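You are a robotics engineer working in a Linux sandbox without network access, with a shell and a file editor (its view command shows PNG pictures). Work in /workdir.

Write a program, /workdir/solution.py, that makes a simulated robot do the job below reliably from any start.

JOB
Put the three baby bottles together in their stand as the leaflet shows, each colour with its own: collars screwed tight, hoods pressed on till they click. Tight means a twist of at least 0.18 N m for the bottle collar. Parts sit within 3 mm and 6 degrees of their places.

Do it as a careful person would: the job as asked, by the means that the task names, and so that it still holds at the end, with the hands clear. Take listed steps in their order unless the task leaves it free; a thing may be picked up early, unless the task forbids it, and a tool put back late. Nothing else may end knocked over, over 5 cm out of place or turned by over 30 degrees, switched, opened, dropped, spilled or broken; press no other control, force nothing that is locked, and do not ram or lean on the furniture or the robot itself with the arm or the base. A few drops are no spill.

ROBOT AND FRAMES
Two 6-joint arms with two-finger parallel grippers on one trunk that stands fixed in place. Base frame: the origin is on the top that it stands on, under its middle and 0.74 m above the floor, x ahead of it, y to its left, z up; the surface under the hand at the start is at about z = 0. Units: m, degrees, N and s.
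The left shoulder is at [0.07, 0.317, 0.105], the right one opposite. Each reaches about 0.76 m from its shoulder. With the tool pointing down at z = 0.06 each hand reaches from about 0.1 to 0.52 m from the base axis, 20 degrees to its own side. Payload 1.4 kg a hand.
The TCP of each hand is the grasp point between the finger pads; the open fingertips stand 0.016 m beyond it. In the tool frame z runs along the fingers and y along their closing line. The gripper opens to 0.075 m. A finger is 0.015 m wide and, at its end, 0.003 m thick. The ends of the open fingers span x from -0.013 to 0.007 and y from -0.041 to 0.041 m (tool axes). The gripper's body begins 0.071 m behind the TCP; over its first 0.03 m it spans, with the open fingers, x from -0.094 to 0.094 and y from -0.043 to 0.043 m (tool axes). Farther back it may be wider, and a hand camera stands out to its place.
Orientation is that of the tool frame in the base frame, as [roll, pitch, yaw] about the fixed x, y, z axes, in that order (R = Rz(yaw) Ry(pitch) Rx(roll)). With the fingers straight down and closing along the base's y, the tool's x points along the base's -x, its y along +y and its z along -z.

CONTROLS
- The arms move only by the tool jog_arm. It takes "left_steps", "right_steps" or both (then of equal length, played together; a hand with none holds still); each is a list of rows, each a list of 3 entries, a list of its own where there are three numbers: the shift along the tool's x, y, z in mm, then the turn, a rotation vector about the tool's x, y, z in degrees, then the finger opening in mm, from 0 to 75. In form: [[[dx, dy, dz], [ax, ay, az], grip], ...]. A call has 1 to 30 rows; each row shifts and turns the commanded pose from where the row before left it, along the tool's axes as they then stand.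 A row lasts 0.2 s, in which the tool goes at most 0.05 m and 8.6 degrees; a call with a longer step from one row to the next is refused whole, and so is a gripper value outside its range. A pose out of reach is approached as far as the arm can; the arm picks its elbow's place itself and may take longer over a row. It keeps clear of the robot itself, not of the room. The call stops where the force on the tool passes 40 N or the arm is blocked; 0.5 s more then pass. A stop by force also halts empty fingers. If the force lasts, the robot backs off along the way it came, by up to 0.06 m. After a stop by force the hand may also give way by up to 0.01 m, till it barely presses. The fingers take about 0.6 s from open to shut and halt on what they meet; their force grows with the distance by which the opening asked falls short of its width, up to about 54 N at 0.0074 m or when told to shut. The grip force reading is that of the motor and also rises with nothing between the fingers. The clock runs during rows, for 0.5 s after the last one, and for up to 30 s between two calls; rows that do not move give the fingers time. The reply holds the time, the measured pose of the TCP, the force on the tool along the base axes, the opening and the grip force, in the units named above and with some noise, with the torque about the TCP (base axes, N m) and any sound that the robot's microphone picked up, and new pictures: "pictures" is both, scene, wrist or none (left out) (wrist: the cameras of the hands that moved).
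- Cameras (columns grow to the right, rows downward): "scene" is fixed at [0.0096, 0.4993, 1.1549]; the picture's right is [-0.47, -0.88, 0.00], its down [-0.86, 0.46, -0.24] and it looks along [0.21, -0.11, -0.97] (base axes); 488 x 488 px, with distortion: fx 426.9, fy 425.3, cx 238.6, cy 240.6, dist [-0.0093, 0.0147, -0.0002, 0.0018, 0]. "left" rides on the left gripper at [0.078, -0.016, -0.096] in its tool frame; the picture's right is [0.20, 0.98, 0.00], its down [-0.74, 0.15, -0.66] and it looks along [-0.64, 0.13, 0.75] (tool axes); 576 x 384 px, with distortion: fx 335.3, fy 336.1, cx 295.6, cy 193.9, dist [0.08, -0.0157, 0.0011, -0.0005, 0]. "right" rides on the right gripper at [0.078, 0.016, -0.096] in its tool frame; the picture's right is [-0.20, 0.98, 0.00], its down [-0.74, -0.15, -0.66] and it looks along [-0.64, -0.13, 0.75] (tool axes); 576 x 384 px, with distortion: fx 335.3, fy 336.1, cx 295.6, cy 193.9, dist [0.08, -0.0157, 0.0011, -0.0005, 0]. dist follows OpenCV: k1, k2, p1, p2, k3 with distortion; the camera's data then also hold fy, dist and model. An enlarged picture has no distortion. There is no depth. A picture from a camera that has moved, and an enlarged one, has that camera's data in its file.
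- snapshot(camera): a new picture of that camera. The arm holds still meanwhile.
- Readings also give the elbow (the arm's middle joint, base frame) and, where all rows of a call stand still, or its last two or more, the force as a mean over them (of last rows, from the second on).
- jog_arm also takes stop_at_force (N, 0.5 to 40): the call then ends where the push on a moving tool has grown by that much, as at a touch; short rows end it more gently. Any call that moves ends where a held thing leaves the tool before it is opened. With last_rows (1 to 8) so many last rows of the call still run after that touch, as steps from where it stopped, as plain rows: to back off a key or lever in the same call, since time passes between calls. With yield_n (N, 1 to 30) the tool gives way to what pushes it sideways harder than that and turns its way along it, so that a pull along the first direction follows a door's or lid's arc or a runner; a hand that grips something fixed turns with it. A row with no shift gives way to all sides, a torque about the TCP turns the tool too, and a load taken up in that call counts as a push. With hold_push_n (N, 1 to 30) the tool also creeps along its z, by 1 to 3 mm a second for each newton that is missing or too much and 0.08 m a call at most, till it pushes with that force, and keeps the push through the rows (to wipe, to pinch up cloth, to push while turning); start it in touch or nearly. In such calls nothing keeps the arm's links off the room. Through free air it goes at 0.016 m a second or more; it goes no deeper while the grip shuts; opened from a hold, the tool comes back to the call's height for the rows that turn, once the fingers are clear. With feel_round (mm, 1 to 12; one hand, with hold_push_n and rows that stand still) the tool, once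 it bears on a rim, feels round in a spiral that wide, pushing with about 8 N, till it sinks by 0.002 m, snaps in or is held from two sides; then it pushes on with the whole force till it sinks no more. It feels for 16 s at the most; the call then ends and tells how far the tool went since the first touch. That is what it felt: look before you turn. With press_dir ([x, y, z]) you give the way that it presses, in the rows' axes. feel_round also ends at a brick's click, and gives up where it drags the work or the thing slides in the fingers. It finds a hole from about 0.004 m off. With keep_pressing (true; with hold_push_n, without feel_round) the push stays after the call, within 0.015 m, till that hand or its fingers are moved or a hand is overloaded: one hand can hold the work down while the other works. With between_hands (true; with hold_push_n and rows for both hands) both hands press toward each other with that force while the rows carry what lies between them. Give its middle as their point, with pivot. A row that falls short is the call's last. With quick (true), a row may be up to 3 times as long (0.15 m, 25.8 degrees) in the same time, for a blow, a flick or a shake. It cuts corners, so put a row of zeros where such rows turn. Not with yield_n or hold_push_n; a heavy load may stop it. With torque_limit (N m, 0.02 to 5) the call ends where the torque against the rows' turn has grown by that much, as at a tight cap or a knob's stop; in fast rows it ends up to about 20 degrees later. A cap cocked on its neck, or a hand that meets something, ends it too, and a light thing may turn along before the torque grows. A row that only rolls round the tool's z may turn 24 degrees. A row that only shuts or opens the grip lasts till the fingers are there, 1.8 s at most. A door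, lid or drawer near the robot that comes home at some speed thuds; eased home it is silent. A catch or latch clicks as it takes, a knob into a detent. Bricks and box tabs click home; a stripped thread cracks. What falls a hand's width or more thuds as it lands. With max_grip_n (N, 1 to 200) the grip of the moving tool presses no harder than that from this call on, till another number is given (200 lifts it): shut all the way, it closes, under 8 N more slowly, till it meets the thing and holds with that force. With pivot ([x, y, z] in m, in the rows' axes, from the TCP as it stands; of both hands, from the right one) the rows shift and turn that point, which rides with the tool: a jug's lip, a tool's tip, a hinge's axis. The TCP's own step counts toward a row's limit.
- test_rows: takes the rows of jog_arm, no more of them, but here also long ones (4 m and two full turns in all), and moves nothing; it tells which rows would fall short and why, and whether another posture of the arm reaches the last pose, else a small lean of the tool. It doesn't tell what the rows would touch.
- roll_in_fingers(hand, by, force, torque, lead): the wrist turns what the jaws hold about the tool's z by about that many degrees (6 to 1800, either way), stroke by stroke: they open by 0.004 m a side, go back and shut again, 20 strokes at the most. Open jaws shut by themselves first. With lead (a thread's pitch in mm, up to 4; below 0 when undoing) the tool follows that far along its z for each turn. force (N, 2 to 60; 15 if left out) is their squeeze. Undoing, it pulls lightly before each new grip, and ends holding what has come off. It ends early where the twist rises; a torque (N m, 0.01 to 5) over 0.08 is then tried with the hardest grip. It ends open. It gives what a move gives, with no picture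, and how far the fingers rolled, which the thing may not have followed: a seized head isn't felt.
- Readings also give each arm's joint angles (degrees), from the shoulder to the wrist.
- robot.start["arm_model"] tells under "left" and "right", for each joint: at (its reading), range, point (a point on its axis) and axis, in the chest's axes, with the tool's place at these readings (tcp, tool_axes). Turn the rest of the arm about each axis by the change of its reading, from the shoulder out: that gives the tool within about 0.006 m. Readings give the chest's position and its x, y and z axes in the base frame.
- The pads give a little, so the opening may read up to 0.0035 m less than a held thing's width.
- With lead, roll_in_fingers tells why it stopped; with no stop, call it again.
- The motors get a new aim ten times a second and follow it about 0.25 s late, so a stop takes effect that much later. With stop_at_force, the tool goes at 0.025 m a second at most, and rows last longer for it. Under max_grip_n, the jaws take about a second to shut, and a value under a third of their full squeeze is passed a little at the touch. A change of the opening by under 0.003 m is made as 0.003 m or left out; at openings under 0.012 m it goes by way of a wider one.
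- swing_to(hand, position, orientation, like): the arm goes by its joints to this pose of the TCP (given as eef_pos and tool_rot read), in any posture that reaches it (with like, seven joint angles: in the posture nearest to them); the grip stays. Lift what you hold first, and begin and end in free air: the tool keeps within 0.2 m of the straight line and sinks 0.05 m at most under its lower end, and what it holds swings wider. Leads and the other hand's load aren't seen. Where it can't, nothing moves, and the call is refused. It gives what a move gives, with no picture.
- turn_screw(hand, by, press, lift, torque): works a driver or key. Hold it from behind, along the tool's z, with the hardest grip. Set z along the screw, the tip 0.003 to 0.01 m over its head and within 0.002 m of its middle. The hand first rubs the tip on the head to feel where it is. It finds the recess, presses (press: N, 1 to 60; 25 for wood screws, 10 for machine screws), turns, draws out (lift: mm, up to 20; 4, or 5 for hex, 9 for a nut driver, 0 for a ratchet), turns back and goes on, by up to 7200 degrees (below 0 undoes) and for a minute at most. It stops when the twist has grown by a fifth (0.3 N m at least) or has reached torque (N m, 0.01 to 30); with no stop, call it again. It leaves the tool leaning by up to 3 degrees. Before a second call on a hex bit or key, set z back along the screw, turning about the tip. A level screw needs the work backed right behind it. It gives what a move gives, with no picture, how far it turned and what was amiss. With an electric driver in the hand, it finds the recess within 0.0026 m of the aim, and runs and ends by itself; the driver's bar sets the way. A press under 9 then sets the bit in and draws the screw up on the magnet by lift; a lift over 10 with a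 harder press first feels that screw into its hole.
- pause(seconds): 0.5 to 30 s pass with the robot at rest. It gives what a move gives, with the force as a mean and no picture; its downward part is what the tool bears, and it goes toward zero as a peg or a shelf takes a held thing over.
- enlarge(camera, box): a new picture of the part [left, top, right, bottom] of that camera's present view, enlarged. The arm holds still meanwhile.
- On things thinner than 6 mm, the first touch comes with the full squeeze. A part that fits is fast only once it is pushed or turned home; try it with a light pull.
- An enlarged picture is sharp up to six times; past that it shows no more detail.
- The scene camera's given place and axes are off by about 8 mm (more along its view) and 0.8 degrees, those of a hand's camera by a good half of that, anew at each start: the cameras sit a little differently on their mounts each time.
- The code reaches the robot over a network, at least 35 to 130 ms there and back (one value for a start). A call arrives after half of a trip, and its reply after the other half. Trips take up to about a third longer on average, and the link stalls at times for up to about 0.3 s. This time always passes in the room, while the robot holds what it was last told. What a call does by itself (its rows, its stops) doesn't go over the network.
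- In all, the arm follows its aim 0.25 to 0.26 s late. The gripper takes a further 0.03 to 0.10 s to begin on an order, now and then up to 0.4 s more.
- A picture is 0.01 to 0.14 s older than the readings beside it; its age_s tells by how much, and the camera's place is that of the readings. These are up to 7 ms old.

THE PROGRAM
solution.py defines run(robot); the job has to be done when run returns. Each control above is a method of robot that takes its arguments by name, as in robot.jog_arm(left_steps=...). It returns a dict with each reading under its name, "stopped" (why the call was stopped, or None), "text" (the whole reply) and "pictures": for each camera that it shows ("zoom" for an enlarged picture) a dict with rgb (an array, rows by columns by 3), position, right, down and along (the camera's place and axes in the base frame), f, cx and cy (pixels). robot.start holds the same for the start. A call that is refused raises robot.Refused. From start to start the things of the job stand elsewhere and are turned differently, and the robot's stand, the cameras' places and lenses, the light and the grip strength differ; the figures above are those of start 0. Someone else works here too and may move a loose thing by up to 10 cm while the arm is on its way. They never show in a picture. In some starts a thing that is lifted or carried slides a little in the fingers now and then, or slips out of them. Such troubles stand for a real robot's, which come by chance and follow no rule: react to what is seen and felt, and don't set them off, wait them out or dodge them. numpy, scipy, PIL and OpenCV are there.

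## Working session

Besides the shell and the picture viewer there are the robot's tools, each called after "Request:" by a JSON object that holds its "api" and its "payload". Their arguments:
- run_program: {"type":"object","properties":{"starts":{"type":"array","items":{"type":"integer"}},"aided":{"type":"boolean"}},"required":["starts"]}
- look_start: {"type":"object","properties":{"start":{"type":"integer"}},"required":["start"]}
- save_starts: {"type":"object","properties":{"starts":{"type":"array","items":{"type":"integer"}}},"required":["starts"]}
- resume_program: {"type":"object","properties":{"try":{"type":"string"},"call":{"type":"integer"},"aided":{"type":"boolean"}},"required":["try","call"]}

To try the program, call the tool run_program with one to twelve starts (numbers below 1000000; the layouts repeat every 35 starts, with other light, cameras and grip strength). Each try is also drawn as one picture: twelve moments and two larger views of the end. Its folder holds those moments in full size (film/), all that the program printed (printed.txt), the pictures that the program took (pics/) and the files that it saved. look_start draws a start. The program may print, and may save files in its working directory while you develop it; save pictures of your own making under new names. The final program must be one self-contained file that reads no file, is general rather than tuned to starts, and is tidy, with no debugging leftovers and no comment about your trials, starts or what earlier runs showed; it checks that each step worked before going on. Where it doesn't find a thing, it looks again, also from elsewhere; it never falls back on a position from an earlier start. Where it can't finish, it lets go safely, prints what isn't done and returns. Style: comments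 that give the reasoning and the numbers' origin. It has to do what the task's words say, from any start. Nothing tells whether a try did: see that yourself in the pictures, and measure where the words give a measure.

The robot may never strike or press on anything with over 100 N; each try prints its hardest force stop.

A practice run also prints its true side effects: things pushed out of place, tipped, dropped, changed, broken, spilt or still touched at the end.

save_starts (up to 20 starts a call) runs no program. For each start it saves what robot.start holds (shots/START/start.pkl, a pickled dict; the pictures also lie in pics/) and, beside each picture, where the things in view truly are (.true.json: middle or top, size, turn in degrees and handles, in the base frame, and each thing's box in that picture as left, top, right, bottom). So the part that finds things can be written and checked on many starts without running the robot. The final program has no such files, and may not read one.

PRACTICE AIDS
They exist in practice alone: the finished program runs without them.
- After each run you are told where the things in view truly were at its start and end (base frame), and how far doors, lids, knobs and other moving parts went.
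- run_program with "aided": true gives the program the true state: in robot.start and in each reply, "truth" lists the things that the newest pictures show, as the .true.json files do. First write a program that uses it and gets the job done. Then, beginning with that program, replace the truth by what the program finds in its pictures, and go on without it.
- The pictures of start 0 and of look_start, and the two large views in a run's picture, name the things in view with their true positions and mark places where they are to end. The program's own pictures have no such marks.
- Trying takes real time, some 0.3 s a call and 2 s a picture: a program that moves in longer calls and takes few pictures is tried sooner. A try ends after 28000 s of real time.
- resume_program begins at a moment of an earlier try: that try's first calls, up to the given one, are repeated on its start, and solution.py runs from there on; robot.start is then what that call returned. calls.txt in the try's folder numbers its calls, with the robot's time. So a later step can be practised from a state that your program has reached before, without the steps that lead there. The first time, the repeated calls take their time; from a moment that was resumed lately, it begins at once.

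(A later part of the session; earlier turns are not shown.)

```bash
cd /workdir; cat dev/base.py dev/xp.py dev/vis0.py
```

```text
import numpy as np, pickle, time, cv2
from scipy.spatial.transform import Rotation as Rot
rad=np.radians; deg=np.degrees
L1,L2,BEND,D4,R0,Z0=.264,.25226,rad(13.76),.074,.02,.105
TCP=np.array([.044,0,.1663])
BASE={'left':np.array([.06,.3,0]),'right':np.array([.06,-.3,0])}
LO={'right':rad([-148,-88,2,-88,-88,-118]),'left':rad([-173,-88,2,-88,-88,-118])}
HI={'right':rad([173,118,175,88,88,118]),'left':rad([148,118,175,88,88,118])}
def canon(side,j):
    q=np.array([j[0],j[1],j[3],j[4],j[5]-90,j[6]],float)
    if side=='left': q*= [-1,1,1,1,-1,-1]
    return rad(q)
def rx(a): c,s=np.cos(a),np.sin(a); return np.array([[1,0,0],[0,c,-s],[0,s,c]])
def ry(a): c,s=np.cos(a),np.sin(a); return np.array([[c,0,s],[0,1,0],[-s,0,c]])
def rz(a): c,s=np.cos(a),np.sin(a); return np.array([[c,-s,0],[s,c,0],[0,0,1]])
def fk(side,q):
    a=q[1];b=q[1]+q[2]-BEND;th=q[1]+q[2]+q[3]
    r=R0+L1*np.sin(a)+L2*np.sin(b)+D4*np.sin(th); z=Z0+L1*np.cos(a)+L2*np.cos(b)+D4*np.cos(th)
    R=rz(q[0])@ry(th)@rx(q[4])@rz(q[5])
    return BASE[side]+[r*np.cos(q[0]),r*np.sin(q[0]),z]+R@TCP,R
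def ik(side,p,R):
    W=p-R@TCP-BASE[side]; f=np.arctan2(W[1],W[0]); M=rz(-f)@R
    q5=-np.arcsin(np.clip(M[1,2],-1,1)); th=np.arctan2(M[0,2],M[2,2])%(2*np.pi); q6=np.arctan2(M[1,0],M[1,1])
    r=np.hypot(W[0],W[1])-R0-D4*np.sin(th); z=W[2]-Z0-D4*np.cos(th)
    c=(r*r+z*z-L1*L1-L2*L2)/(2*L1*L2)
    if abs(c)>1: return None
    e=np.arccos(c); q2=np.arctan2(r,z)-np.arctan2(L2*np.sin(e),L1+L2*c)
    q=np.array([f,q2,e+BEND,th-q2-e-BEND,q5,q6])
    if (q<LO[side]).any() or (q>HI[side]).any(): return None
    return q
def tool(az,tilt,roll=0):
    "tool leaning outward along azimuth az by tilt from straight down (deg)"
    return rz(rad(az))@ry(np.pi-rad(tilt))@rz(rad(roll))
def rv(R): return Rot.from_matrix(R).as_rotvec()
def ex(v): return Rot.from_rotvec(v).as_matrix()
class Log:
    def __init__(s,robot): s.robot=robot; s.start=robot.start; s.Refused=robot.Refused; s.n=0; s.f=open('log.pkl','wb'); s.put('start',{},robot.start); s.last=dict(robot.start)
    def put(s,name,k,r):
        d={a:b for a,b in r.items() if a!='pictures'}
        d['pictures']={c:{a:(b if a!='rgb' else cv2.imencode('.png',b)[1]) for a,b in p.items()} for c,p in (r.get('pictures') or {}).items()}
        pickle.dump((s.n,name,k,d),s.f); s.f.flush()
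    def __getattr__(s,name):
        def f(**k):
            s.n+=1; r=getattr(s.robot,name)(**k); s.put(name,k,r); s.last.update(r); return r
        return f
def load(run):
    out=[]; f=open(f'{run}/log.pkl','rb')
    while True:
        try: out.append(pickle.load(f))
        except EOFError: return out
class Arm:
    def __init__(s,robot,side): s.r=robot; s.side=side; s.grip=75; s.sync()
    def pose(s): return np.array(s.r.last[s.side+'_eef_pos']),Rot.from_euler('xyz',s.r.last[s.side+'_tool_rot'],degrees=True).as_matrix()
    def q(s): return canon(s.side,s.r.last[s.side+'_joint angles'])
    def sync(s): s.p,s.R=s.pose()
    def play(s,poses,still=0,**k):
        rows=[]
        for p,R in poses:
            rows.append([(1000*s.R.T@(p-s.p)).tolist(),deg(rv(s.R.T@R)).tolist(),s.grip]); s.p,s.R=p,R
        rows+=[[[0,0,0],[0,0,0],s.grip]]*still
        for i in range(0,len(rows),30):
            r=s.r.jog_arm(**{s.side+'_steps':rows[i:i+30]},**k)
            if r['stopped']: print('STOP',r['stopped']); s.sync(); break
        return r
    def line(s,p,R=None,step=.03,ang=7,**k):
        R=s.R if R is None else R; p=np.array(p,float); w=rv(s.R.T@R)
        n=int(max(np.linalg.norm(p-s.p)/step,deg(np.linalg.norm(w))/ang))+1
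        return s.play([(s.p+(p-s.p)*t,s.R@ex(w*t)) for t in np.arange(1,n+1)/n],**k)
    def joints(s,q,**k):
        q0=ik(s.side,s.p,s.R)
        if q0 is None: q0=s.q()
        n=1
        while True:
            P=[fk(s.side,q0+(q-q0)*t) for t in np.arange(n+1)/n]
            if all(np.linalg.norm(a[0]-b[0])<.04 and deg(np.linalg.norm(rv(a[1].T@b[1])))<7.5 for a,b in zip(P,P[1:])): break
            n+=1
        return s.play(P[1:],**k)
    def err(s):
        p,R=s.pose(); return (1000*(p-s.p)).round(1),deg(rv(R@s.R.T)).round(2)
CAM={'left':(np.array([.078,-.016,-.096]),np.array([[0.203, 0.979, 0.0], [-0.738, 0.153, -0.657], [-0.644, 0.133, 0.754]]).T),
     'right':(np.array([.078,.016,-.096]),np.array([[-0.203, 0.979, 0.0], [-0.738, -0.153, -0.657], [-0.644, -0.133, 0.754]]).T)}
def proj(pic,X):
    v=(np.atleast_2d(X)-pic['position'])@np.array([pic['right'],pic['down'],pic['along']]).T
    x=v[:,:2]/v[:,2:]
    if 'dist' in pic:
        r2=(x*x).sum(1,keepdims=True); x=x*(1+pic['dist'][0]*r2+pic['dist'][1]*r2*r2)
    return x*pic['f']+[pic['cx'],pic['cy']]

def getpic(d,c=None):
    p=dict(d['pictures'][c] if c else list(d['pictures'].values())[0]); p['rgb']=cv2.imdecode(p['rgb'],1); return p
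"aided physics experiments"
import time, pickle, os
from S import *
from base import Log
np.set_printoptions(precision=3,suppress=True,linewidth=200)
HALF=dict(bottle=.055,vent=.0415,teat=.0185,collar=.0135,hood=.0235)
def V(*a): return np.array(a,float)
class X:
    def __init__(s,robot,state=None):
        s.r=Log(robot); s.t0=time.time(); s.arm={k:Arm(s.r,k) for k in SIDES}
        a=s.arm['right']; a.faults[OFFSET]=rad([.54,-1.27,-1.37,-.5,1.12,-1.6]); a.faults[SAG]=rad([0,.11,.32,.28,1.84,-2.62]); a.faults[PLAY][0]=rad(.15)
        a=s.arm['left']; a.faults[OFFSET]=rad([.37,.21,-1.78,1.78,-.9,-.94]); a.faults[SAG]=rad([0,.01,.19,-.26,.3,-.9]); a.faults[PLAY][0]=rad(.15)
        T=lambda k,c,p,a=UP: Thing(k,c,V(*p)-HALF.get(k,0)*unit(V(*a)),unit(V(*a)))
        d=.09*V(np.cos(rad(27)),np.sin(rad(27)),0); c=V(.311,-.221,.008)
        s.T=dict(rp=T('ring','pink',c+d),rg=T('ring','green',c),ry=T('ring','yellow',c-d),
            bp=T('bottle','pink',(.315,.039,.063)),bg=T('bottle','green',(.455,.182,.063)),by=T('bottle','yellow',(.206,.277,.026),(.07,-1,0)),
            v0=T('vent','blue',(.465,.014,.02),(-.934,-.289,.208)),v1=T('vent','blue',(.245,-.053,.017),(.2,.93,.31)),v2=T('vent','blue',(.325,-.038,.017),(-.83,.46,.31)),
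            t0=T('teat','beige',(.392,.021,.0265)),t1=T('teat','beige',(.53,-.002,.0265)),t2=T('teat','beige',(.202,.136,.023),(-.3,0,.95)),
            cp=T('collar','pink',(.48,-.435,.0215)),cg=T('collar','green',(.276,-.575,.0215)),cy=T('collar','yellow',(.4,-.426,.021),(0,.31,.95)),
            hp=T('hood','pink',(.375,-.646,.0315)),hg=T('hood','green',(.449,-.54,.0315)),hy=T('hood','yellow',(.185,-.662,.028),(-.17,0,.985)))
        for i in range(3): s.T[f'p{i}']=T('peg','',(.375+.08*(i-1)*1.0,.085,.044))
        if state:
            d=pickle.load(open(f'/workdir/runs/st_{state}.pkl','rb')); s.T=d['T']
            for k in SIDES: s.arm[k].__dict__.update(d[k])
    def save(s,name):
        pickle.dump(dict(T=s.T,**{k:{n:getattr(a,n) for n in('aim','slack','grip','load')} for k,a in s.arm.items()}),open(f'/workdir/runs/st_{name}.pkl','wb')); print('== saved',name,'call',s.r.n,'wall',round(time.time()-s.t0),'robot',s.r.last['time_s'])
    def room(s,side,but=()):
        o=[k for k in SIDES if k!=side][0]; P=chain(o,s.arm[o].posture())[0]; p,R=s.arm[o].pose()
        rods=[(BASE[o],BASE[o]+.12*UP,.06),(P[1],P[2],.05),(P[2],P[3],.05),(P[3],P[4],.05),(P[4],p,.1),(V(0,0,0),V(0,0,1.),.04)]
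        return Room([t for k,t in s.T.items() if k not in but],rods,(.565,-.44,-.02))
    def go(s,side,q,but=()):
        a=s.arm[side]; return a.follow(route(side,a.posture(),q,s.room(side,but),a.balls(max(a.opening,a.grip))),rest=1)
    def truth(s,side=None,kind=None,near=None):
        out=[]
        for c in ([side] if side else [])+['scene']:
            out+=s.r.snapshot(camera=c)['truth']
            s.seen=out
            if kind:
                o=[t for t in out if t['name'].split()[-1]==kind and np.linalg.norm(V(*t['centre'])-near)<.04]
                if o: return min(o,key=lambda t:np.linalg.norm(V(*t['centre'])-near))
        return None if kind else out
    def show(s,side,near,tag=''):
        T={t['name']+str(t['centre']):t for t in s.truth(side)}
        print(tag,'   ',*[' '.join(map(str,(t['name'].split()[-1],*[round(1000*v) for v in t['centre']],'y',round(t.get('yaw')),'t',t.get('tilt'),'|'))) for t in T.values() if np.hypot(*(V(*t['centre'])-near)[:2])<.03 or 'stand' in t['name']])
    def state(s,side,tag=''):
        a=s.arm[side]; p,R=a.pose(); print(tag,'p',(p*1000).round(1),'lag',deg(a.aim-a.motors).round(1),'F',a.reading('ft_force'),'M',a.reading('ft_torque'),'open',a.opening,a.reading('gripper_force'),(a.reply["stopped"] or "")[:90],[l[:150] for l in a.reply["text"].split("\n") if not l.startswith(("left","right","chest","time","truth","stopped"))])
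    def options(s,side,poses,load,opening,but,floor=BOARD):
        "poses: list of (p,R) stacks over azimuth -> score per azimuth"
        a=s.arm[side]; room=s.room(side,but); balls=hand_balls(side,opening,load); sc=1e9
        for p,R in poses:
            q=inverse(side,p,R); lee=a.leeway(q); ok=lee>0; g=np.full(len(q),-1.)
            if ok.any(): g[ok]=room.gap_at(side,q[ok],balls,floor-.01)
            sc=np.minimum(sc,np.minimum(g/.02,np.minimum(lee/.15,1))+.05*lee-.05*abs(np.nan_to_num(q[:,4])))
        return sc
    def pick(s,side,key,lean,h,pad=(-.002,0,.006),opening=.075,force=20,roll=0,back=.06):
        a=s.arm[side]; t=s.T[key]; az=rad(np.arange(0,360,5))
        R=frame(t.axis)@leaning(az,rad(lean),rad(roll)); p=t.at(h)-R@V(*pad); pre=p-back*R[:,:,2]
        sc=s.options(side,[(p,R),(pre,R),(p+.04*UP,R)],None,opening,(key,))
        if t.axis[2]<.7: sc-=3*np.maximum(abs(R[:,2,1])-.05,0)
        i=sc.argmax(); print('pick',key,'score',sc[i].round(2),'q',deg(inverse(side,p[i],R[i])).round())
        assert sc[i]>0
        p,R,pre=p[i],R[i],pre[i]; a.grip=opening; s.go(side,inverse(side,pre,R)); a.trim(pre,R,.0015,2); s.r.snapshot(camera=side)
        a.slide(p,R,.012,rest=1); a.trim(p,R); s.r.snapshot(camera=side); s.state(side,'at grip')
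        a.set_grip(0,force); a.play([],rest=2); s.state(side,'gripped'); p,R=a.pose()
        a.load=Thing(t.kind,t.colour,R.T@(t.place-p),R.T@t.axis); s.held=key; del s.T[key]
        a.slide(p+.04*UP,R,.012,rest=1); s.state(side,'lifted'); s.inhand(side)
    def inhand(s,side):
        a=s.arm[side]; p,R=a.pose(); l=a.load; c=p+R@l.at(HALF[l.kind]); t=s.truth(side,l.kind,c)
        print('in hand: truth-model',(1000*(V(*t['centre'])-c)).round(1),'tilt',t['tilt'],'model tilt',deg(np.arccos((R@l.axis)[2])).round(1))
        l.place=l.place+R.T@(V(*t['centre'])-c)
    def hover(s,side,place,rise,but=(),az=None):
        a=s.arm[side]; l=a.load; A=rad(np.arange(0,360,5)) if az is None else rad([az])
        R=about(2,A)@swing(l.axis,UP); p=place-R@l.place
        sc=s.options(side,[(p,R),(p+rise*UP,R)],None,a.opening+.012,but); i=sc.argmax(); p,R=p[i],R[i]; print('place score',sc[i].round(2),'az',deg(A[i]),'q',deg(inverse(side,p,R)).round())
        assert sc[i]>0
        s.go(side,inverse(side,p+rise*UP,R)); a.trim(p+rise*UP,R); s.inhand(side); p=place-R@l.place; a.trim(p+rise*UP,R); s.inhand(side)
        s.zoom(side,place+rise*UP)
        return place-R@l.place,R
    def zoom(s,side,X,w=.06):
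        s.r.enlarge(camera=side,box=[144,70,432,262])
        pic=pickle.load(open('/workdir/shots/1/start.pkl','rb'))['pictures']['scene']; v=(X-pic['position'])@np.array([pic['right'],pic['down'],pic['along']]).T; u=v[:2]/v[2]*pic['f']+[pic['cx'],pic['cy']]; k=max(41,w*pic['f']/v[2])
        s.r.enlarge(camera='scene',box=[float(x) for x in(u[0]-k,u[1]-k,u[0]+k,u[1]+k)])
    def release(s,side,key,place,extra=.012,back=.06):
        a=s.arm[side]; l=a.load; a.load=None; a.set_grip(min(.075,a.opening+extra)); a.play([],rest=2); p,R=a.pose(); s.T[key]=Thing(l.kind,l.colour,place,UP)
        a.slide(p-back*R[:,2],R,.012,rest=1)
    def arc(s,side,c,p,R,a0,a1,dz=0,step=7,**k):
        a=s.arm[side]; n=int(abs(a1-a0)/step)+1; Q=about(2,rad(np.linspace(a0,a1,n+1)[1:]))
        q=inverse(side,c+Q@(p-c)+np.linspace(0,dz,n+1)[1:,None]*UP,Q@R); assert a.leeway(q).min()>-.02,a.leeway(q)
        return a.play(a.motors_for(q),rest=1,**k)
from base import *
import json
def unit(v): return v/np.linalg.norm(v,axis=-1,keepdims=True)
def frame(a):
    x=unit(np.cross([0,1.,0] if abs(a[1])<.9 else [1.,0,0],a)); return np.column_stack([x,np.cross(a,x),a])
def ramp(x,a,b): return np.clip((x-a)/(b-a),0,1)
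def chroma(rgb):
    L=np.log(np.maximum(rgb,0)+4); return L[...,0]-L[...,1],L[...,2]-L[...,1]
def wood_of(ims):
    h=0
    for im in ims:
        im=cv2.GaussianBlur(im.astype(np.float32),(0,0),1.5); u,v=chroma(im); m=(im[...,1]>50)&(u>.08)&(u<.45)&(v<-.24)&(v>-.7)
        h=h+np.histogram2d(u[m],v[m],bins=200,range=[[0,1],[-1,0]])[0]
    h=cv2.GaussianBlur(h,(0,0),4); i,j=np.unravel_index(h.argmax(),h.shape); return np.array([i/200+.0025,j/200-1+.0025])
def wt(rgb,wood):
    u,v=chroma(rgb); u=u-wood[0]; v=v-wood[1]; return -.87*u-.48*v,.48*u-.87*v
def likeness(rgb,wood,col):
    w,t=wt(rgb,wood)
    if col=='green': return ramp(w-.6*np.maximum(t,0),.1,.5)*ramp(t,-.6,-.45)
    if col=='pink': return ramp(-w,.08,.38)
    if col=='yellow': return ramp(t,.2,.7)*ramp(w,.03,.15)
    if col=='blue': return ramp(-t,.38,.6)*ramp(w,0,.05)*ramp(-w,-.45,-.3)
    if col=='beige': return ramp(w,.012,.04)*ramp(t,-.22,-.08)*ramp(-t,-.35,-.22)*ramp(-w,-.2,-.12)
class View:
    def __init__(s,pic,wood):
        im=pic['rgb']; s.f,s.c=pic['f'],np.array([pic['cx'],pic['cy']]); s.wood=wood
        if 'dist' in pic:
            K=np.array([[s.f,0,s.c[0]],[0,pic['fy'],s.c[1]],[0,0,1]]); K2=K.copy(); K2[1,1]=s.f
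            im=cv2.remap(im,*cv2.initUndistortRectifyMap(K,np.array(pic['dist'],float),None,K2,im.shape[1::-1],cv2.CV_32FC1),cv2.INTER_CUBIC,borderMode=cv2.BORDER_REPLICATE)
        s.raw=im; s.im=cv2.GaussianBlur(im.astype(np.float32),(0,0),.7)
        s.p=np.array(pic['position']); s.R=Rot.from_matrix(np.array([pic['right'],pic['down'],pic['along']]).T).as_matrix()
    def px(s,X): return X[...,:2]/X[...,2:]*s.f+s.c
    def ray(s,u): return np.concatenate([(u-s.c)/s.f,np.ones(u.shape[:-1]+(1,))],-1)
    def sample(s,u):
        u=u.astype(np.float32); return cv2.remap(s.im,u[...,0],u[...,1],cv2.INTER_LINEAR,borderMode=cv2.BORDER_REPLICATE)
def loadpic(path):
    p=json.load(open(path[:-4]+'.json')); p['rgb']=cv2.imread(path)[...,::-1].copy(); return p
class Shape:
    def __init__(s,prof,col,mid,lines=()):
        P=np.array(prof,float)/1000-[0,mid/1000]; s.seg=np.c_[P[:-1],P[1:]]; s.col=col; s.lines=[(r/1000,(h-mid)/1000) for r,h in lines]; s.P=P
    def cast(s,o,d):
        r0,h0,r1,h1=s.seg.T[:,:,None]; flat=np.abs(h1-h0)<1e-9
        k=(r1-r0)/np.where(flat,1,h1-h0); e=r0+k*(o[2]-h0); dx,dy,dz=d.T
        A=dx*dx+dy*dy-(k*dz)**2; B=o[0]*dx+o[1]*dy-e*k*dz; C=o[0]**2+o[1]**2-e*e
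        with np.errstate(all='ignore'):
            q=np.sqrt(B*B-A*C); T=np.stack([(-B-q)/A,(-B+q)/A]); h=o[2]+T*dz
            T=np.where(((h-h0)*(h-h1)<=0)&(T>0)&~flat,T,np.inf).min(0)
            t=(h0-o[2])/dz; r=np.hypot(o[0]+t*dx,o[1]+t*dy)
            T=np.where(flat&((r-r0)*(r-r1)<=0)&(t>0),t,T)
        i=T.argmin(0); t=T[i,np.arange(len(d))]; X=o+np.where(np.isfinite(t),t,0)[:,None]*d
        g=s.seg[i]; n=unit(np.c_[unit(X[:,:2]+1e-12)*(g[:,3:4]-g[:,1:2]),g[:,0]-g[:,2]]); n*=-np.sign((n*d).sum(1))[:,None]
        return t,n
    def edges(s,view,c,a,gap=4):
        F=frame(a); o=-F.T@c; scale=view.f/np.linalg.norm(c); step=max(gap/scale,.0015); X=[];T=[];K=[];ID=[]
        for j,(r,h) in enumerate(list(s.P)+s.lines):
            if r<=0: continue
            f=np.linspace(0,2*np.pi,int(max(8,6.28*r/step)),endpoint=False); co,si=np.cos(f),np.sin(f)
            X.append(np.c_[r*co,r*si,h+0*f]); T.append(np.c_[-si,co,0*f]); K.append(np.full(len(f),j>=len(s.P))); ID.append(np.c_[j+0*f,j+0*f,0*f])
        for j,(r0,h0,r1,h1) in enumerate(s.seg):
            if h0==h1: continue
            x=(r0+(r1-r0)/(h1-h0)*(o[2]-h0))/max(np.hypot(*o[:2]),1e-9)
            if abs(x)<1:
                n=int(np.hypot(r1-r0,h1-h0)/step)+1; t=(np.arange(n)+.5)/n
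                for f in np.arctan2(o[1],o[0])+np.arccos(x)*np.array([1,-1]):
                    p0=np.array([r0*np.cos(f),r0*np.sin(f),h0]); p1=np.array([r1*np.cos(f),r1*np.sin(f),h1])
                    X.append(p0+t[:,None]*(p1-p0)); T.append(np.tile(unit(p1-p0),(n,1))); K.append(np.zeros(n,bool)); ID.append(np.c_[j+0*t,j+1+0*t,t])
        X=np.concatenate(X); T=np.concatenate(T); line=np.concatenate(K); ID=np.concatenate(ID)
        Y=X@F.T+c; Tc=T@F.T; ok=Y[:,2]>.01; Y[~ok,2]=1; u=view.px(Y); t=Tc[:,:2]-Y[:,:2]/Y[:,2:]*Tc[:,2:]; ln=np.linalg.norm(t,axis=1)
        n=np.c_[t[:,1],-t[:,0]]/np.maximum(ln,1e-9)[:,None]; H,W=view.im.shape[:2]
        ok&=(ln>.25)&(u>3).all(1)&(u<[W-4,H-4]).all(1)
        X,Y,u,n,ln,line,ID=X[ok],Y[ok],u[ok],n[ok],ln[ok],line[ok],ID[ok]
        e=max(.3,.00012*scale); N=len(u)
        tt,nn=s.cast(o,view.ray(np.r_[u-e*n,u+e*n])@F); ta,tb=tt[:N],tt[N:]; ha,hb=np.isfinite(ta),np.isfinite(tb)
        flip=~ha&hb; n[flip]*=-1
        near=np.minimum(ta,tb)>Y[:,2]-.004
        rim=(ha!=hb)&near&~line
        crease=ha&hb&near&~line&(np.minimum(ta,tb)<Y[:,2]+.004)&((nn[:N]*nn[N:]).sum(1)<.8)
        line=line&~ha&~hb
        k=rim|crease|line
        return dict(Y=Y[k],X=X[k],u=u[k],n=n[k],w=np.minimum(ln[k],1),kind=(crease*1+line*2)[k],id=ID[k],F=F)
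def search(view,E,col,L):
    d=np.arange(-L-3,L+3.01,.5); u,n=E['u'],E['n']; t=np.c_[-n[:,1],n[:,0]]
    U=u[:,None]+d[:,None]*n[:,None]
    I=(view.sample(U)+view.sample(U+t[:,None])+view.sample(U-t[:,None]))/3
    P=likeness(I,view.wood,col)
    G=np.linalg.norm(I[:,7:-5]-I[:,5:-7],axis=2)/(I[:,6:-6].mean(2)+25)
    G0=np.linalg.norm(I[:,7:-5]-I[:,5:-7],axis=2)
    Pa,Pb=P[:,1:-11],P[:,11:-1]; kind=E['kind'][:,None]
    rim=np.clip(Pa-Pb,0,1)*(np.minimum(G,.25)/.25*.7+.3*np.minimum(G,1))
    if col=='beige': rim=(.25+.75*Pa)*(1-.8*Pb)*np.minimum(G*4,1)*.9+.1*np.minimum(G,1)*Pa
    cre=.5*np.minimum(Pa,Pb)*np.minimum(G*2.5,1)
    w,tt=wt(I,view.wood); X={'green':w,'pink':-w,'yellow':.6*tt+.4*w}.get(col,w)
    lin=np.clip(8*(X[:,6:-6]-np.maximum(X[:,1:-11],X[:,11:-1])),0,1)*.7; LG=X[:,6:-6]
    S=np.where(kind==0,rim,np.where(kind==1,cre,lin)); Q=np.where(kind==2,LG,G0); d=d[6:-6]
    peak=np.zeros(S.shape,bool); peak[:,1:-1]=(Q[:,1:-1]>=Q[:,2:])&(Q[:,1:-1]>Q[:,:-2])
    S=S*peak
    i=np.clip((S*np.exp(-.5*(d/(.8*L))**2)).argmax(1),1,len(d)-2); r=np.arange(len(i))
    a,b,c=Q[r,i-1],Q[r,i],Q[r,i+1]
    return d[i]+.25*np.clip((a-c)/np.minimum(a-2*b+c,-1e-9),-1,1),S[r,i]
def jac(view,E,c):
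    Y,n=E['Y'],E['n']; g=np.c_[n,-(n*Y[:,:2]).sum(1)/Y[:,2]]*view.f/Y[:,2:]
    return np.c_[g,np.cross(Y-c,g)@E['F'][:,:2]]
def fit(view,sh,c,a,col=None,spans=(10,8,6,4,3,2.5),sp=.02,sa=.2,a0=None):
    col=col or sh.col; c0=c.copy(); a0=a.copy() if a0 is None else a0
    for L in spans:
        E=sh.edges(view,c,a)
        if len(E['u'])<12: return None
        d,s=search(view,E,col,L); J=jac(view,E,c); F=E['F']; x=np.zeros(5)
        pr=np.r_[c0-c,np.cross(a,a0)@F[:,:2]]; Wp=np.diag([sp**-2]*3+[sa**-2]*2)
        for sig in (L/2,L/3,L/4,L/5):
            w=E['w']*np.minimum(s*2,1)/(1+((d-J@x)/sig)**2)**2
            H=J.T@(J*w[:,None])/sig**2/4; x=np.linalg.solve(H+Wp,J.T@(w*d)/sig**2/4+Wp@pr)
        c=c+x[:3]; a=ex(F[:,:2]@x[3:])@a
    r=d-J@x; rim=E['kind']==0; good=(np.abs(r)<1.2)&(s>.15)
    return dict(c=c,a=a,H=H,F=F,E=E,r=r,s=s,w=w,score=(E['w']*good)[rim].sum()/max(E['w'][rim].sum(),1),n=good.sum())
def draw(view,f,im=None,z=1):
    im=cv2.resize(view.raw[...,::-1],None,fx=z,fy=z,interpolation=cv2.INTER_CUBIC) if im is None else im
    E=f['E']
    for u,k,r,s in zip(E['u'],E['kind'],f['r'],f['s']):
        g=abs(r)<1.2 and s>.15
        cv2.circle(im,tuple(np.round((u+.5)*z-.5).astype(int).tolist()),1 if z>1 else 0,((255,255,255) if k==0 else (255,255,0)) if g else (0,0,255),-1)
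    return im
SH=dict(
 bottle=Shape([(26,55),(26,82)],None,55,[(25.7,19),(25.7,31),(25.7,43)]),
 vent=Shape([(0,0),(4.5,0),(4.5,47),(15,67),(15,72),(18.5,72),(18.5,79),(8.5,79),(8.5,83),(0,83)],'beige' and 'blue',41.5),
 teat=Shape([(0,0),(18.5,0),(18.5,2.5),(14,2.5),(13.5,12),(5,23),(6,28),(5.8,34),(3,37),(0,37)],'beige',18.5),
 collar=Shape([(20,0),(26,0),(26,18),(22.5,18),(22.5,25),(21,27),(14,27),(14,24),(20,24),(20,0)],None,13.5),
 hood=Shape([(0,0),(26,0),(26,41),(20,47),(0,47)],None,23.5),
 ring=Shape([(27,8),(30.5,8),(30.5,31),(27,31),(27,8)],None,20))
SH=dict(
 bottle=Shape([(26,54.7),(26,82.6)],None,55,[(25.75,15.4),(25.75,27.8),(25.75,40.2)]),
 vent=Shape([(0,0),(3,0),(4,1),(4,47.3),(15,66.8),(15,71),(18.4,71),(18.4,79.3),(8.6,79.3),(8.6,83),(0,83)],'blue',41.5),
 teat=Shape([(0,0),(18.5,0),(18.5,2.5),(13.8,2.5),(13.8,10.2),(12.9,13),(6.4,20.6),(5.2,24),(6.2,31.5),(5.6,33.8),(3,36.6),(0,37)],'beige',18.5),
 collar=Shape([(20,0),(25.4,0),(26.1,1.2),(26.1,18.8),(25.5,19.4),(22.3,19.4),(22.5,25.7),(21.6,26.7),(14.5,26.7),(14.5,24.7),(20,24.7),(20,0)],None,13.5),
 hood=Shape([(0,0),(25.8,0),(25.8,40.7),(19.8,46.6),(0,46.6)],None,23.5),
 ring=Shape([(26.5,8),(31,8),(31,31),(27.7,31),(26.5,29.4),(26.5,8)],None,20))
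Z=np.array([0,0,1.])
def render(view,sh,c,a,n=36):
    F=frame(a); R=np.hypot(*sh.P.T).max()*1.15*view.f/c[2]*np.linalg.norm(c)/c[2]; u0=view.px(c)
    g=np.linspace(-R,R,n); U=np.stack(np.meshgrid(g,g),-1)+u0
    t,_=sh.cast(-F.T@c,view.ray(U.reshape(-1,2))@F); return U,np.isfinite(t).reshape(n,n)
def agree(view,sh,f,col):
    U,m=render(view,sh,f['c'],f['a']); H,W=view.im.shape[:2]; ins=(U>0).all(2)&(U<[W-1,H-1]).all(2)
    P=likeness(view.sample(U),view.wood,col); k=np.ones((3,3),np.uint8); ring=(cv2.dilate(m.astype(np.uint8),k,iterations=3)>0)&~(cv2.dilate(m.astype(np.uint8),k)>0)
    return (P*(m&ins)).sum()/max(m.sum(),1),(P*(ring&ins)).sum()/max((ring&ins).sum(),1)
def detect(view):
    out=[]; sm=cv2.GaussianBlur(view.im,(0,0),1.2)
    for col in('green','pink','yellow','blue','beige'):
        m=(likeness(sm if col!='beige' else cv2.GaussianBlur(sm,(0,0),1.5),view.wood,col)>.55)&(sm.max(2)>(30 if col!='beige' else 70))
        m=cv2.morphologyEx(m.astype(np.uint8),cv2.MORPH_OPEN,np.ones((3,3) if col!='beige' else (7,7)))
        n,lab,st,cen=cv2.connectedComponentsWithStats(m)
        for i in range(1,n):
            if st[i,4]<120: continue
            r=view.ray(st[i,:2]+st[i,2:4]/2-.5); rw=view.R@r
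            if rw[2]>-.3: continue
            H=[]
            lie=[rz(x)@ry(1.45)@Z for x in rad(np.arange(0,360,30))]
            if col=='blue': H=[('vent',.018,a,.008) for a in lie]+[('vent',.05,Z,.015)]
            elif col=='beige': H=[('teat',.024,Z,-.004)]
            else: H=[('hood',.03,Z,0),('collar',.02,Z,0),('ring',.02,Z,0),('bottle',.062,Z,.0136)]+[('bottle',.026,a,.0136) for a in lie[::2]]
            best=None
            for k,z,a,off in H:
                t=(z+off*a[2]-view.p[2])/rw[2]; ac=view.R.T@a; c=r*t-off*ac
                U,mm=render(view,SH[k],c,ac,24); area=mm.sum()*(U[0,1,0]-U[0,0,0])**2
                if not .4<st[i,4]/area<1.9: continue
                if k=='vent': c=c+np.r_[(cen[i]-U[mm].mean(0))*c[2]/view.f,0]
                f=fit(view,SH[k],c,ac,col,spans=(10,8,6,4,3,2.5),sp=.03,sa=.25)
                if not f: continue
                f['in'],f['out']=agree(view,SH[k],f,col); f['q']=f['score']*f['in']*(1-f['out']); f['k']=k; f['col']=col
                if best is None or f['q']>best['q']: best=f
            if best and best['q']>.25: out.append(best)
    return out
```

```bash
cd /workdir; cat dev/fing.py dev/err.py dev/truths.py dev/mont.py dev/mk.py dev/pp.sh; cat solution.py; ls shots/1 shots/1/*; cat start0/pics/*.json | head -80
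```

```text
from vis0 import *
from mont import mont
from scipy.optimize import least_squares
from scipy import ndimage as ni
np.set_printoptions(precision=1,suppress=True,linewidth=200)
def undist(pic,u):
    K=np.array([[pic['f'],0,pic['cx']],[0,pic['fy'],pic['cy']],[0,0,1]]); return cv2.undistortPoints(u[:,None].astype(float),K,np.array(pic['dist'],float))[:,0]*pic['f']
def outline(pic,maxrow=335):
    g=cv2.GaussianBlur(pic['rgb'].astype(np.float32).mean(2),(0,0),.7); z=3; G=cv2.resize(g,None,fx=z,fy=z,interpolation=cv2.INTER_CUBIC)
    lo=cv2.erode(G,np.ones((15,15))); hi=cv2.dilate(G,np.ones((15,15)))
    m=np.where(hi-lo>35,G<(lo+hi)/2,G<70).astype(np.uint8); m=cv2.morphologyEx(m,cv2.MORPH_OPEN,np.ones((7,7)))
    n,lab=cv2.connectedComponents(m); m=np.isin(lab,[l for l in np.unique(lab[-60]) if l]).astype(np.uint8)
    c=np.concatenate([x[:,0] for x in cv2.findContours(m,cv2.RETR_EXTERNAL,cv2.CHAIN_APPROX_NONE)[0]])[::12]
    c=c[(hi-lo)[c[:,1],c[:,0]]>45]; u=(c+.5)/z-.5
    return undist(pic,u[(u[:,1]<maxrow)&(u[:,0]>4)&(u[:,0]<571)])
def hulls(S,w,cp,cR,f):
    H=[]
    for s in(1,-1):
        V=[np.array([[x1,s*(w/2+y0),z],[x1,s*(w/2+y1),z],[x0,s*(w/2+y0),z],[x0,s*(w/2+y0+min(3,y1-y0)),z]]) for z,x0,x1,y0,y1 in S]
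        U=[(lambda X:X[:,:2]/X[:,2:]*f)((v-cp)@cR) for v in V]
        H+=[cv2.convexHull(np.r_[a,b].astype(np.float32))[:,0] for a,b in zip(U,U[1:])]
    return H
def sdist(H,P):
    D=[]
    for h in H:
        a=h.astype(float); e=np.roll(a,-1,0)-a; d=P[:,None]-a; t=np.clip((d*e).sum(2)/(e*e).sum(1),0,1); r=np.linalg.norm(d-t[...,None]*e,axis=2).min(1)
        ins=((e[:,0]*d[...,1]-e[:,1]*d[...,0])>=0).all(1); D.append(np.where(ins,-r,r))
    return np.min(D,0)
if __name__=='__main__':
    L=load('/workdir/runs/007_start1'); last={}; S=[]
    for n,name,k,d in L:
        last.update(d)
        if name=='snapshot': S.append((k['camera'],1000*last[k['camera']+'_opening'],getpic(d)))
    S=[(s,w,p,outline(p)) for s,w,p in S[120:]]
    S0=np.array([[16,-6,6,0,2.5],[11,-12,7,0,3.5],[-8,-28,7,0,7],[-42,-70,8,1.5,27],[-56,-90,9,2,28]],float)
    cR={s:Rot.from_matrix(CAM[s][1]).as_matrix() for s in CAM}
    def res(x):
        M=S0+x[:25].reshape(5,5); r=[x[:25]/np.r_[.01,1,.01,.01,1,[3]*20]]
        for s,w,p,P in S:
            j=25+6*(s=='left'); d=sdist(hulls(M,w,CAM[s][0]*1000+x[j:j+3],cR[s]@ex(rad(x[j+3:j+6])),p['f']),P); r.append(np.sign(d)*np.sqrt(np.log1p((d/fs)**2))*min(fs,1))
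        return np.concatenate(r+[x[25:]/np.tile([5,5,5,.2,.2,.2],2)])
    x=np.zeros(37); x[25:28]=[4,-6,-4]
    for fs in(20,8,2,.7): sol=least_squares(res,x,jac=lambda x:np.array([(res(x+.02*e)-res(x-.02*e))/.04 for e in np.eye(37)]).T,max_nfev=20); x=sol.x
    M=S0+x[:25].reshape(5,5); print(M,x[25:],np.median(abs(sol.fun))); pickle.dump(M,open('/tmp/fing.pkl','wb'))
    ims=[]
    for s,w,p,P in (S[0],S[3],S[6],S[11]):
        im=np.zeros((800,1200,3),np.uint8); j=25+6*(s=='left')
        for h in hulls(M,w,CAM[s][0]*1000+x[j:j+3],cR[s]@ex(rad(x[j+3:j+6])),p['f']): cv2.polylines(im,[(h*2+[600,400]).round().astype(np.int32)],True,(0,255,0))
        for u in P: cv2.circle(im,tuple((u*2+[600,400]).round().astype(int).tolist()),2,(0,0,255),-1)
        ims.append(im[200:])
    mont(ims,'/workdir/v/a.png',2,.7)
    for side in('left','right'):
        X=[]
        for s in range(35):
            p=loadpic(f'/workdir/shots/{s}/pics/000_{side}.png'); P=outline(p,300); y=np.zeros(3)
            for fs in(10,3,1): y=least_squares(lambda y:sdist(hulls(M,75.1,CAM[side][0]*1000+y,cR[side],p['f']),P),y,loss='cauchy',f_scale=fs,jac=lambda y:np.array([(sdist(hulls(M,75.1,CAM[side][0]*1000+y+.05*e,cR[side],p['f']),P)-sdist(hulls(M,75.1,CAM[side][0]*1000+y-.05*e,cR[side],p['f']),P))/.1 for e in np.eye(3)]).T,max_nfev=10).x
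            X.append(y)
        X=np.array(X); print(side,np.median(X,0),X.mean(0),X.std(0),abs(X).max(0),X[1])
from vis0 import *
from scipy.optimize import least_squares
np.set_printoptions(precision=2,suppress=True,linewidth=200)
D=pickle.load(open('/tmp/det.pkl','rb'))
T={}
for d in D:
    for t in d[2]['truth']:
        k=t['name'].split()[-1]
        if k=='stand':
            for j in(-1,0,1): T[('ring',j)]=np.array(t['centre'])+.09*j*rz(rad(t['yaw']))[:,0]+[0,0,.004]
        elif k in SH: T[(k,tuple(t['centre']))]=np.array(t['centre'])+([0,0,-.0005] if k in('hood','collar','teat') else 0)
def chain(side,q):
    B=BASE[side]; R1=rz(q[0]); y=R1[:,1]; S=B+R1@[R0,0,Z0]; E=S+R1@ry(q[1])@[0,0,L1]; J4=E+R1@ry(q[1]+q[2]-BEND)@[0,0,L2]; R4=R1@ry(q[1]+q[2]+q[3]); W=J4+R4@[0,0,D4]; R=R4@rx(q[4])@rz(q[5])
    return np.array([B,S,E,J4,W,W]),np.array([Z,y,y,y,R4[:,0],R[:,2]]),R
def grav(side,q):
    P,A,R=chain(side,q); M=[(1,1.47,(P[1]+P[2])/2),(2,.98,(P[2]+P[3])/2),(3,.47,(P[3]+P[4])/2),(4,.4,P[4]),(5,.7,P[4]+R@[.005,0,.07])]
    return np.array([sum(A[j]@np.cross(c-P[j],[0,0,-9.81*m]) for i,m,c in M if i>=j) for j in range(6)])
for side in('right','left'):
    V=[]
    for n,s,last,p,R,fs in D:
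        if s!=side: continue
        O=[]
        for f in fs:
            if f['q']<(.6 if f['k'] not in('teat','bottle') else .3): continue
            X=p+R@f['c']; k=min([k for k in T if k[0]==f['k']],key=lambda k:np.linalg.norm(T[k]-X))
            if np.linalg.norm(T[k]-X)<.04: O.append((f['c'],T[k],f['k']))
        q=canon(s,last[s+'_joint angles']); pt,Rt=fk(s,q); V.append((q,pt,Rt,Rt.T@(p-pt),Rt.T@R,O,p,R,np.array(last[s+'_ft_force'])))
    cp=np.mean([v[3] for v in V],0); cR=Rot.from_matrix([v[4] for v in V]).mean().as_matrix(); print(side,'cam given',cp*1000,np.std([v[3] for v in V],0)*1000)
    def ores(p,R,O):
        r=[]
        for c,X,k in O:
            e=R.T@(X-p); r+=list((e[:2]/e[2]-c[:2]/c[2])*c[2]/.0005)+[(e[2]-c[2])/c[2]/.01]
        return np.array(r)
    def model(x,q):
        p,R=fk(side,q+x[:6]+x[12:18]*grav(side,q)); return p,R,p+R@(cp+x[6:9]),R@ex(x[9:12])@cR
    for useg in(0,1):
        sg=np.r_[[.05]*6,[.004]*3,[.008]*3,[.02*useg+1e-6]*6]
        sol=least_squares(lambda x:np.concatenate([ores(*model(x,v[0])[2:],v[5]) for v in V]+[x/sg]),np.zeros(18),loss='soft_l1',f_scale=2,x_scale=sg); x=sol.x
        print('off',deg(x[:6]),'mount',x[6:9]*1000,deg(x[9:12]),'comp',deg(x[12:]),'rms',np.sqrt(np.mean(sol.fun**2)),np.median(abs(sol.fun)))
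    for v in V:
        if len(v[5])<3: continue
        _,_,p,R=model(x,v[0])
        s=least_squares(lambda y:np.r_[ores(p+y[:3],ex(y[3:])@R,v[5]),y/.02],np.zeros(6),loss='soft_l1'); y=s.x; Rtrue=ex(y[3:])@R; Rtool=Rtrue@(ex(x[9:12])@cR).T; ptool=p+y[:3]-Rtool@(cp+x[6:9])
        q=ik(side,ptool,Rtool)
        print(len(v[5]),deg(v[0]).round(),'g',grav(side,v[0])[1:],'dq',None if q is None else deg(q-v[0]),'tcp',(ptool-v[1])*1000,round(np.sqrt(np.mean(s.fun**2)),2))
import json, glob, pickle, numpy as np
def truth(s):
    out=[]
    for c in ('scene','left','right'):
        for t in json.load(open(f'/workdir/shots/{s}/pics/000_{c}.true.json'))['things']:
            if not any(o['name']==t['name'] and o['centre']==t['centre'] for o in out): out.append(t)
    return out
if __name__=='__main__':
  for s in range(35):
    T=truth(s); st=pickle.load(open(f'shots/{s}/start.pkl','rb'))
    print('==',s,len(T),'L',st['left_eef_pos'],st['left_tool_rot'],'R',st['right_eef_pos'],'cam',st['pictures']['scene']['position'],st['pictures']['scene']['f'],st['pictures']['scene']['rgb'].shape, st['pictures']['left']['f'],st['pictures']['left']['rgb'].shape, st['chest position'])
    for n in ('bottle stand','baby bottle','bottle vent','bottle teat','bottle collar','teat hood'):
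        print('   ',n.split()[-1],' '.join(f"({t['centre'][0]:.2f},{t['centre'][1]:.2f},{t['centre'][2]:.3f} y{t['yaw']:.0f} t{t['tilt']})" for t in T if t['name']==n), set(tuple(t['size']) for t in T if t['name']==n) if s<3 else '')
import sys, cv2, numpy as np
def mont(files, out, cols=3, scale=1.0, labels=None):
    ims=[cv2.imread(f) if isinstance(f,str) else f for f in files]
    ims=[cv2.resize(i,None,fx=scale,fy=scale,interpolation=cv2.INTER_CUBIC if scale>1 else cv2.INTER_AREA) for i in ims]
    h=max(i.shape[0] for i in ims); w=max(i.shape[1] for i in ims)
    rows=(len(ims)+cols-1)//cols
    M=np.zeros((rows*h,cols*w,3),np.uint8)
    for k,i in enumerate(ims):
        r,c=divmod(k,cols); M[r*h:r*h+i.shape[0],c*w:c*w+i.shape[1]]=i
        lab = labels[k] if labels else (files[k][-34:] if isinstance(files[k],str) else '')
        cv2.putText(M,lab,(c*w+3,r*h+12),0,0.4,(0,255,255),1)
    cv2.imwrite(out,M)
if __name__=='__main__':
    mont(sys.argv[4:],sys.argv[1],int(sys.argv[2]),float(sys.argv[3]))
"concatenate src modules -> dev/S.py (importable)"
import glob
def build(): return ''.join(open(f).read() for f in sorted(glob.glob('/workdir/src/[0-9]*.py')))
if __name__=='__main__': open('/workdir/dev/S.py','w').write(build())
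d=$(ls -d /workdir/runs/[0-9]* | tail -1); cat $d/printed.txt | sed 's/stand 311 -221 16 y -153 t 0 |//; s/| vent.*| collar/| collar/' | cut -c1-${1:-260}
import sys; sys.path.insert(0,'/workdir/dev')
from xp import *
def run(robot):
    x=X(robot); L,A=x.arm['left'],x.arm['right']; t0=time.time(); out=[]
    A.grip=0
    for P,az,lean in((V(.41,-.31,0),0,25),(V(.44,-.31,0),-30,15),(V(.47,-.32,0),10,40)):
        R=leaning(rad(az),rad(lean)); p=P-.016*R[:,2]+.002*UP
        A.slide(p+.03*UP,R,.03,rest=3); 
        def rec(d,w=(0,0,0)):
            A.play([A.motors_for(inverse('right',p+V(*d)/1000,turn(rad(w))@R))],rest=4); out.append((A.aim,A.motors,A.reading('mean force'),A.reading('ft_torque'),A.pose()[0]))
        for z in(20,14,10,6,2,-2,-6,-10,-14): rec((0,0,z))
        for d in((3,0),(-3,0),(-6,0),(0,0),(0,4),(0,-4),(0,0)): rec((*d,-12))
        for z in(-6,0,6,12,20): rec((0,0,z))
    pickle.dump(out,open('out.pkl','wb'))
    print('wall',t0,time.time(),time.time()-t0)
shots/1/start.pkl

shots/1:
pics
start.pkl

shots/1/pics:
000_left.json
000_left.png
000_left.true.json
000_right.json
000_right.png
000_right.true.json
000_scene.json
000_scene.png
000_scene.true.json
{"position": [0.0808, 0.5196, 0.2256], "right": [-0.2121, 0.9773, -0.0011], "down": [0.7433, 0.162, 0.649], "along": [0.6344, 0.1368, -0.7608], "f": 335.3, "cx": 295.6, "cy": 193.9, "fy": 336.1, "dist": [0.08, -0.0157, 0.0011, -0.0005, 0], "model": "radial", "age_s": 0.045}{"position": [0.3192, -0.2814, 0.2271], "right": [0.2111, 0.9774, 0.0091], "down": [0.7331, -0.1645, 0.66], "along": [0.6466, -0.1326, -0.7512], "f": 335.3, "cx": 295.6, "cy": 193.9, "fy": 336.1, "dist": [0.08, -0.0157, 0.0011, -0.0005, 0], "model": "radial", "age_s": 0.036}{"position": [0.0096, 0.4993, 1.1549], "right": [-0.4694, -0.883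, 0.0], "down": [-0.8568, 0.4554, -0.2418], "along": [0.2135, -0.1135, -0.9703], "f": 426.9, "cx": 238.6, "cy": 240.6, "fy": 425.3, "dist": [-0.0093, 0.0147, -0.0002, 0.0018, 0], "model": "radial", "age_s": 0.033}
```

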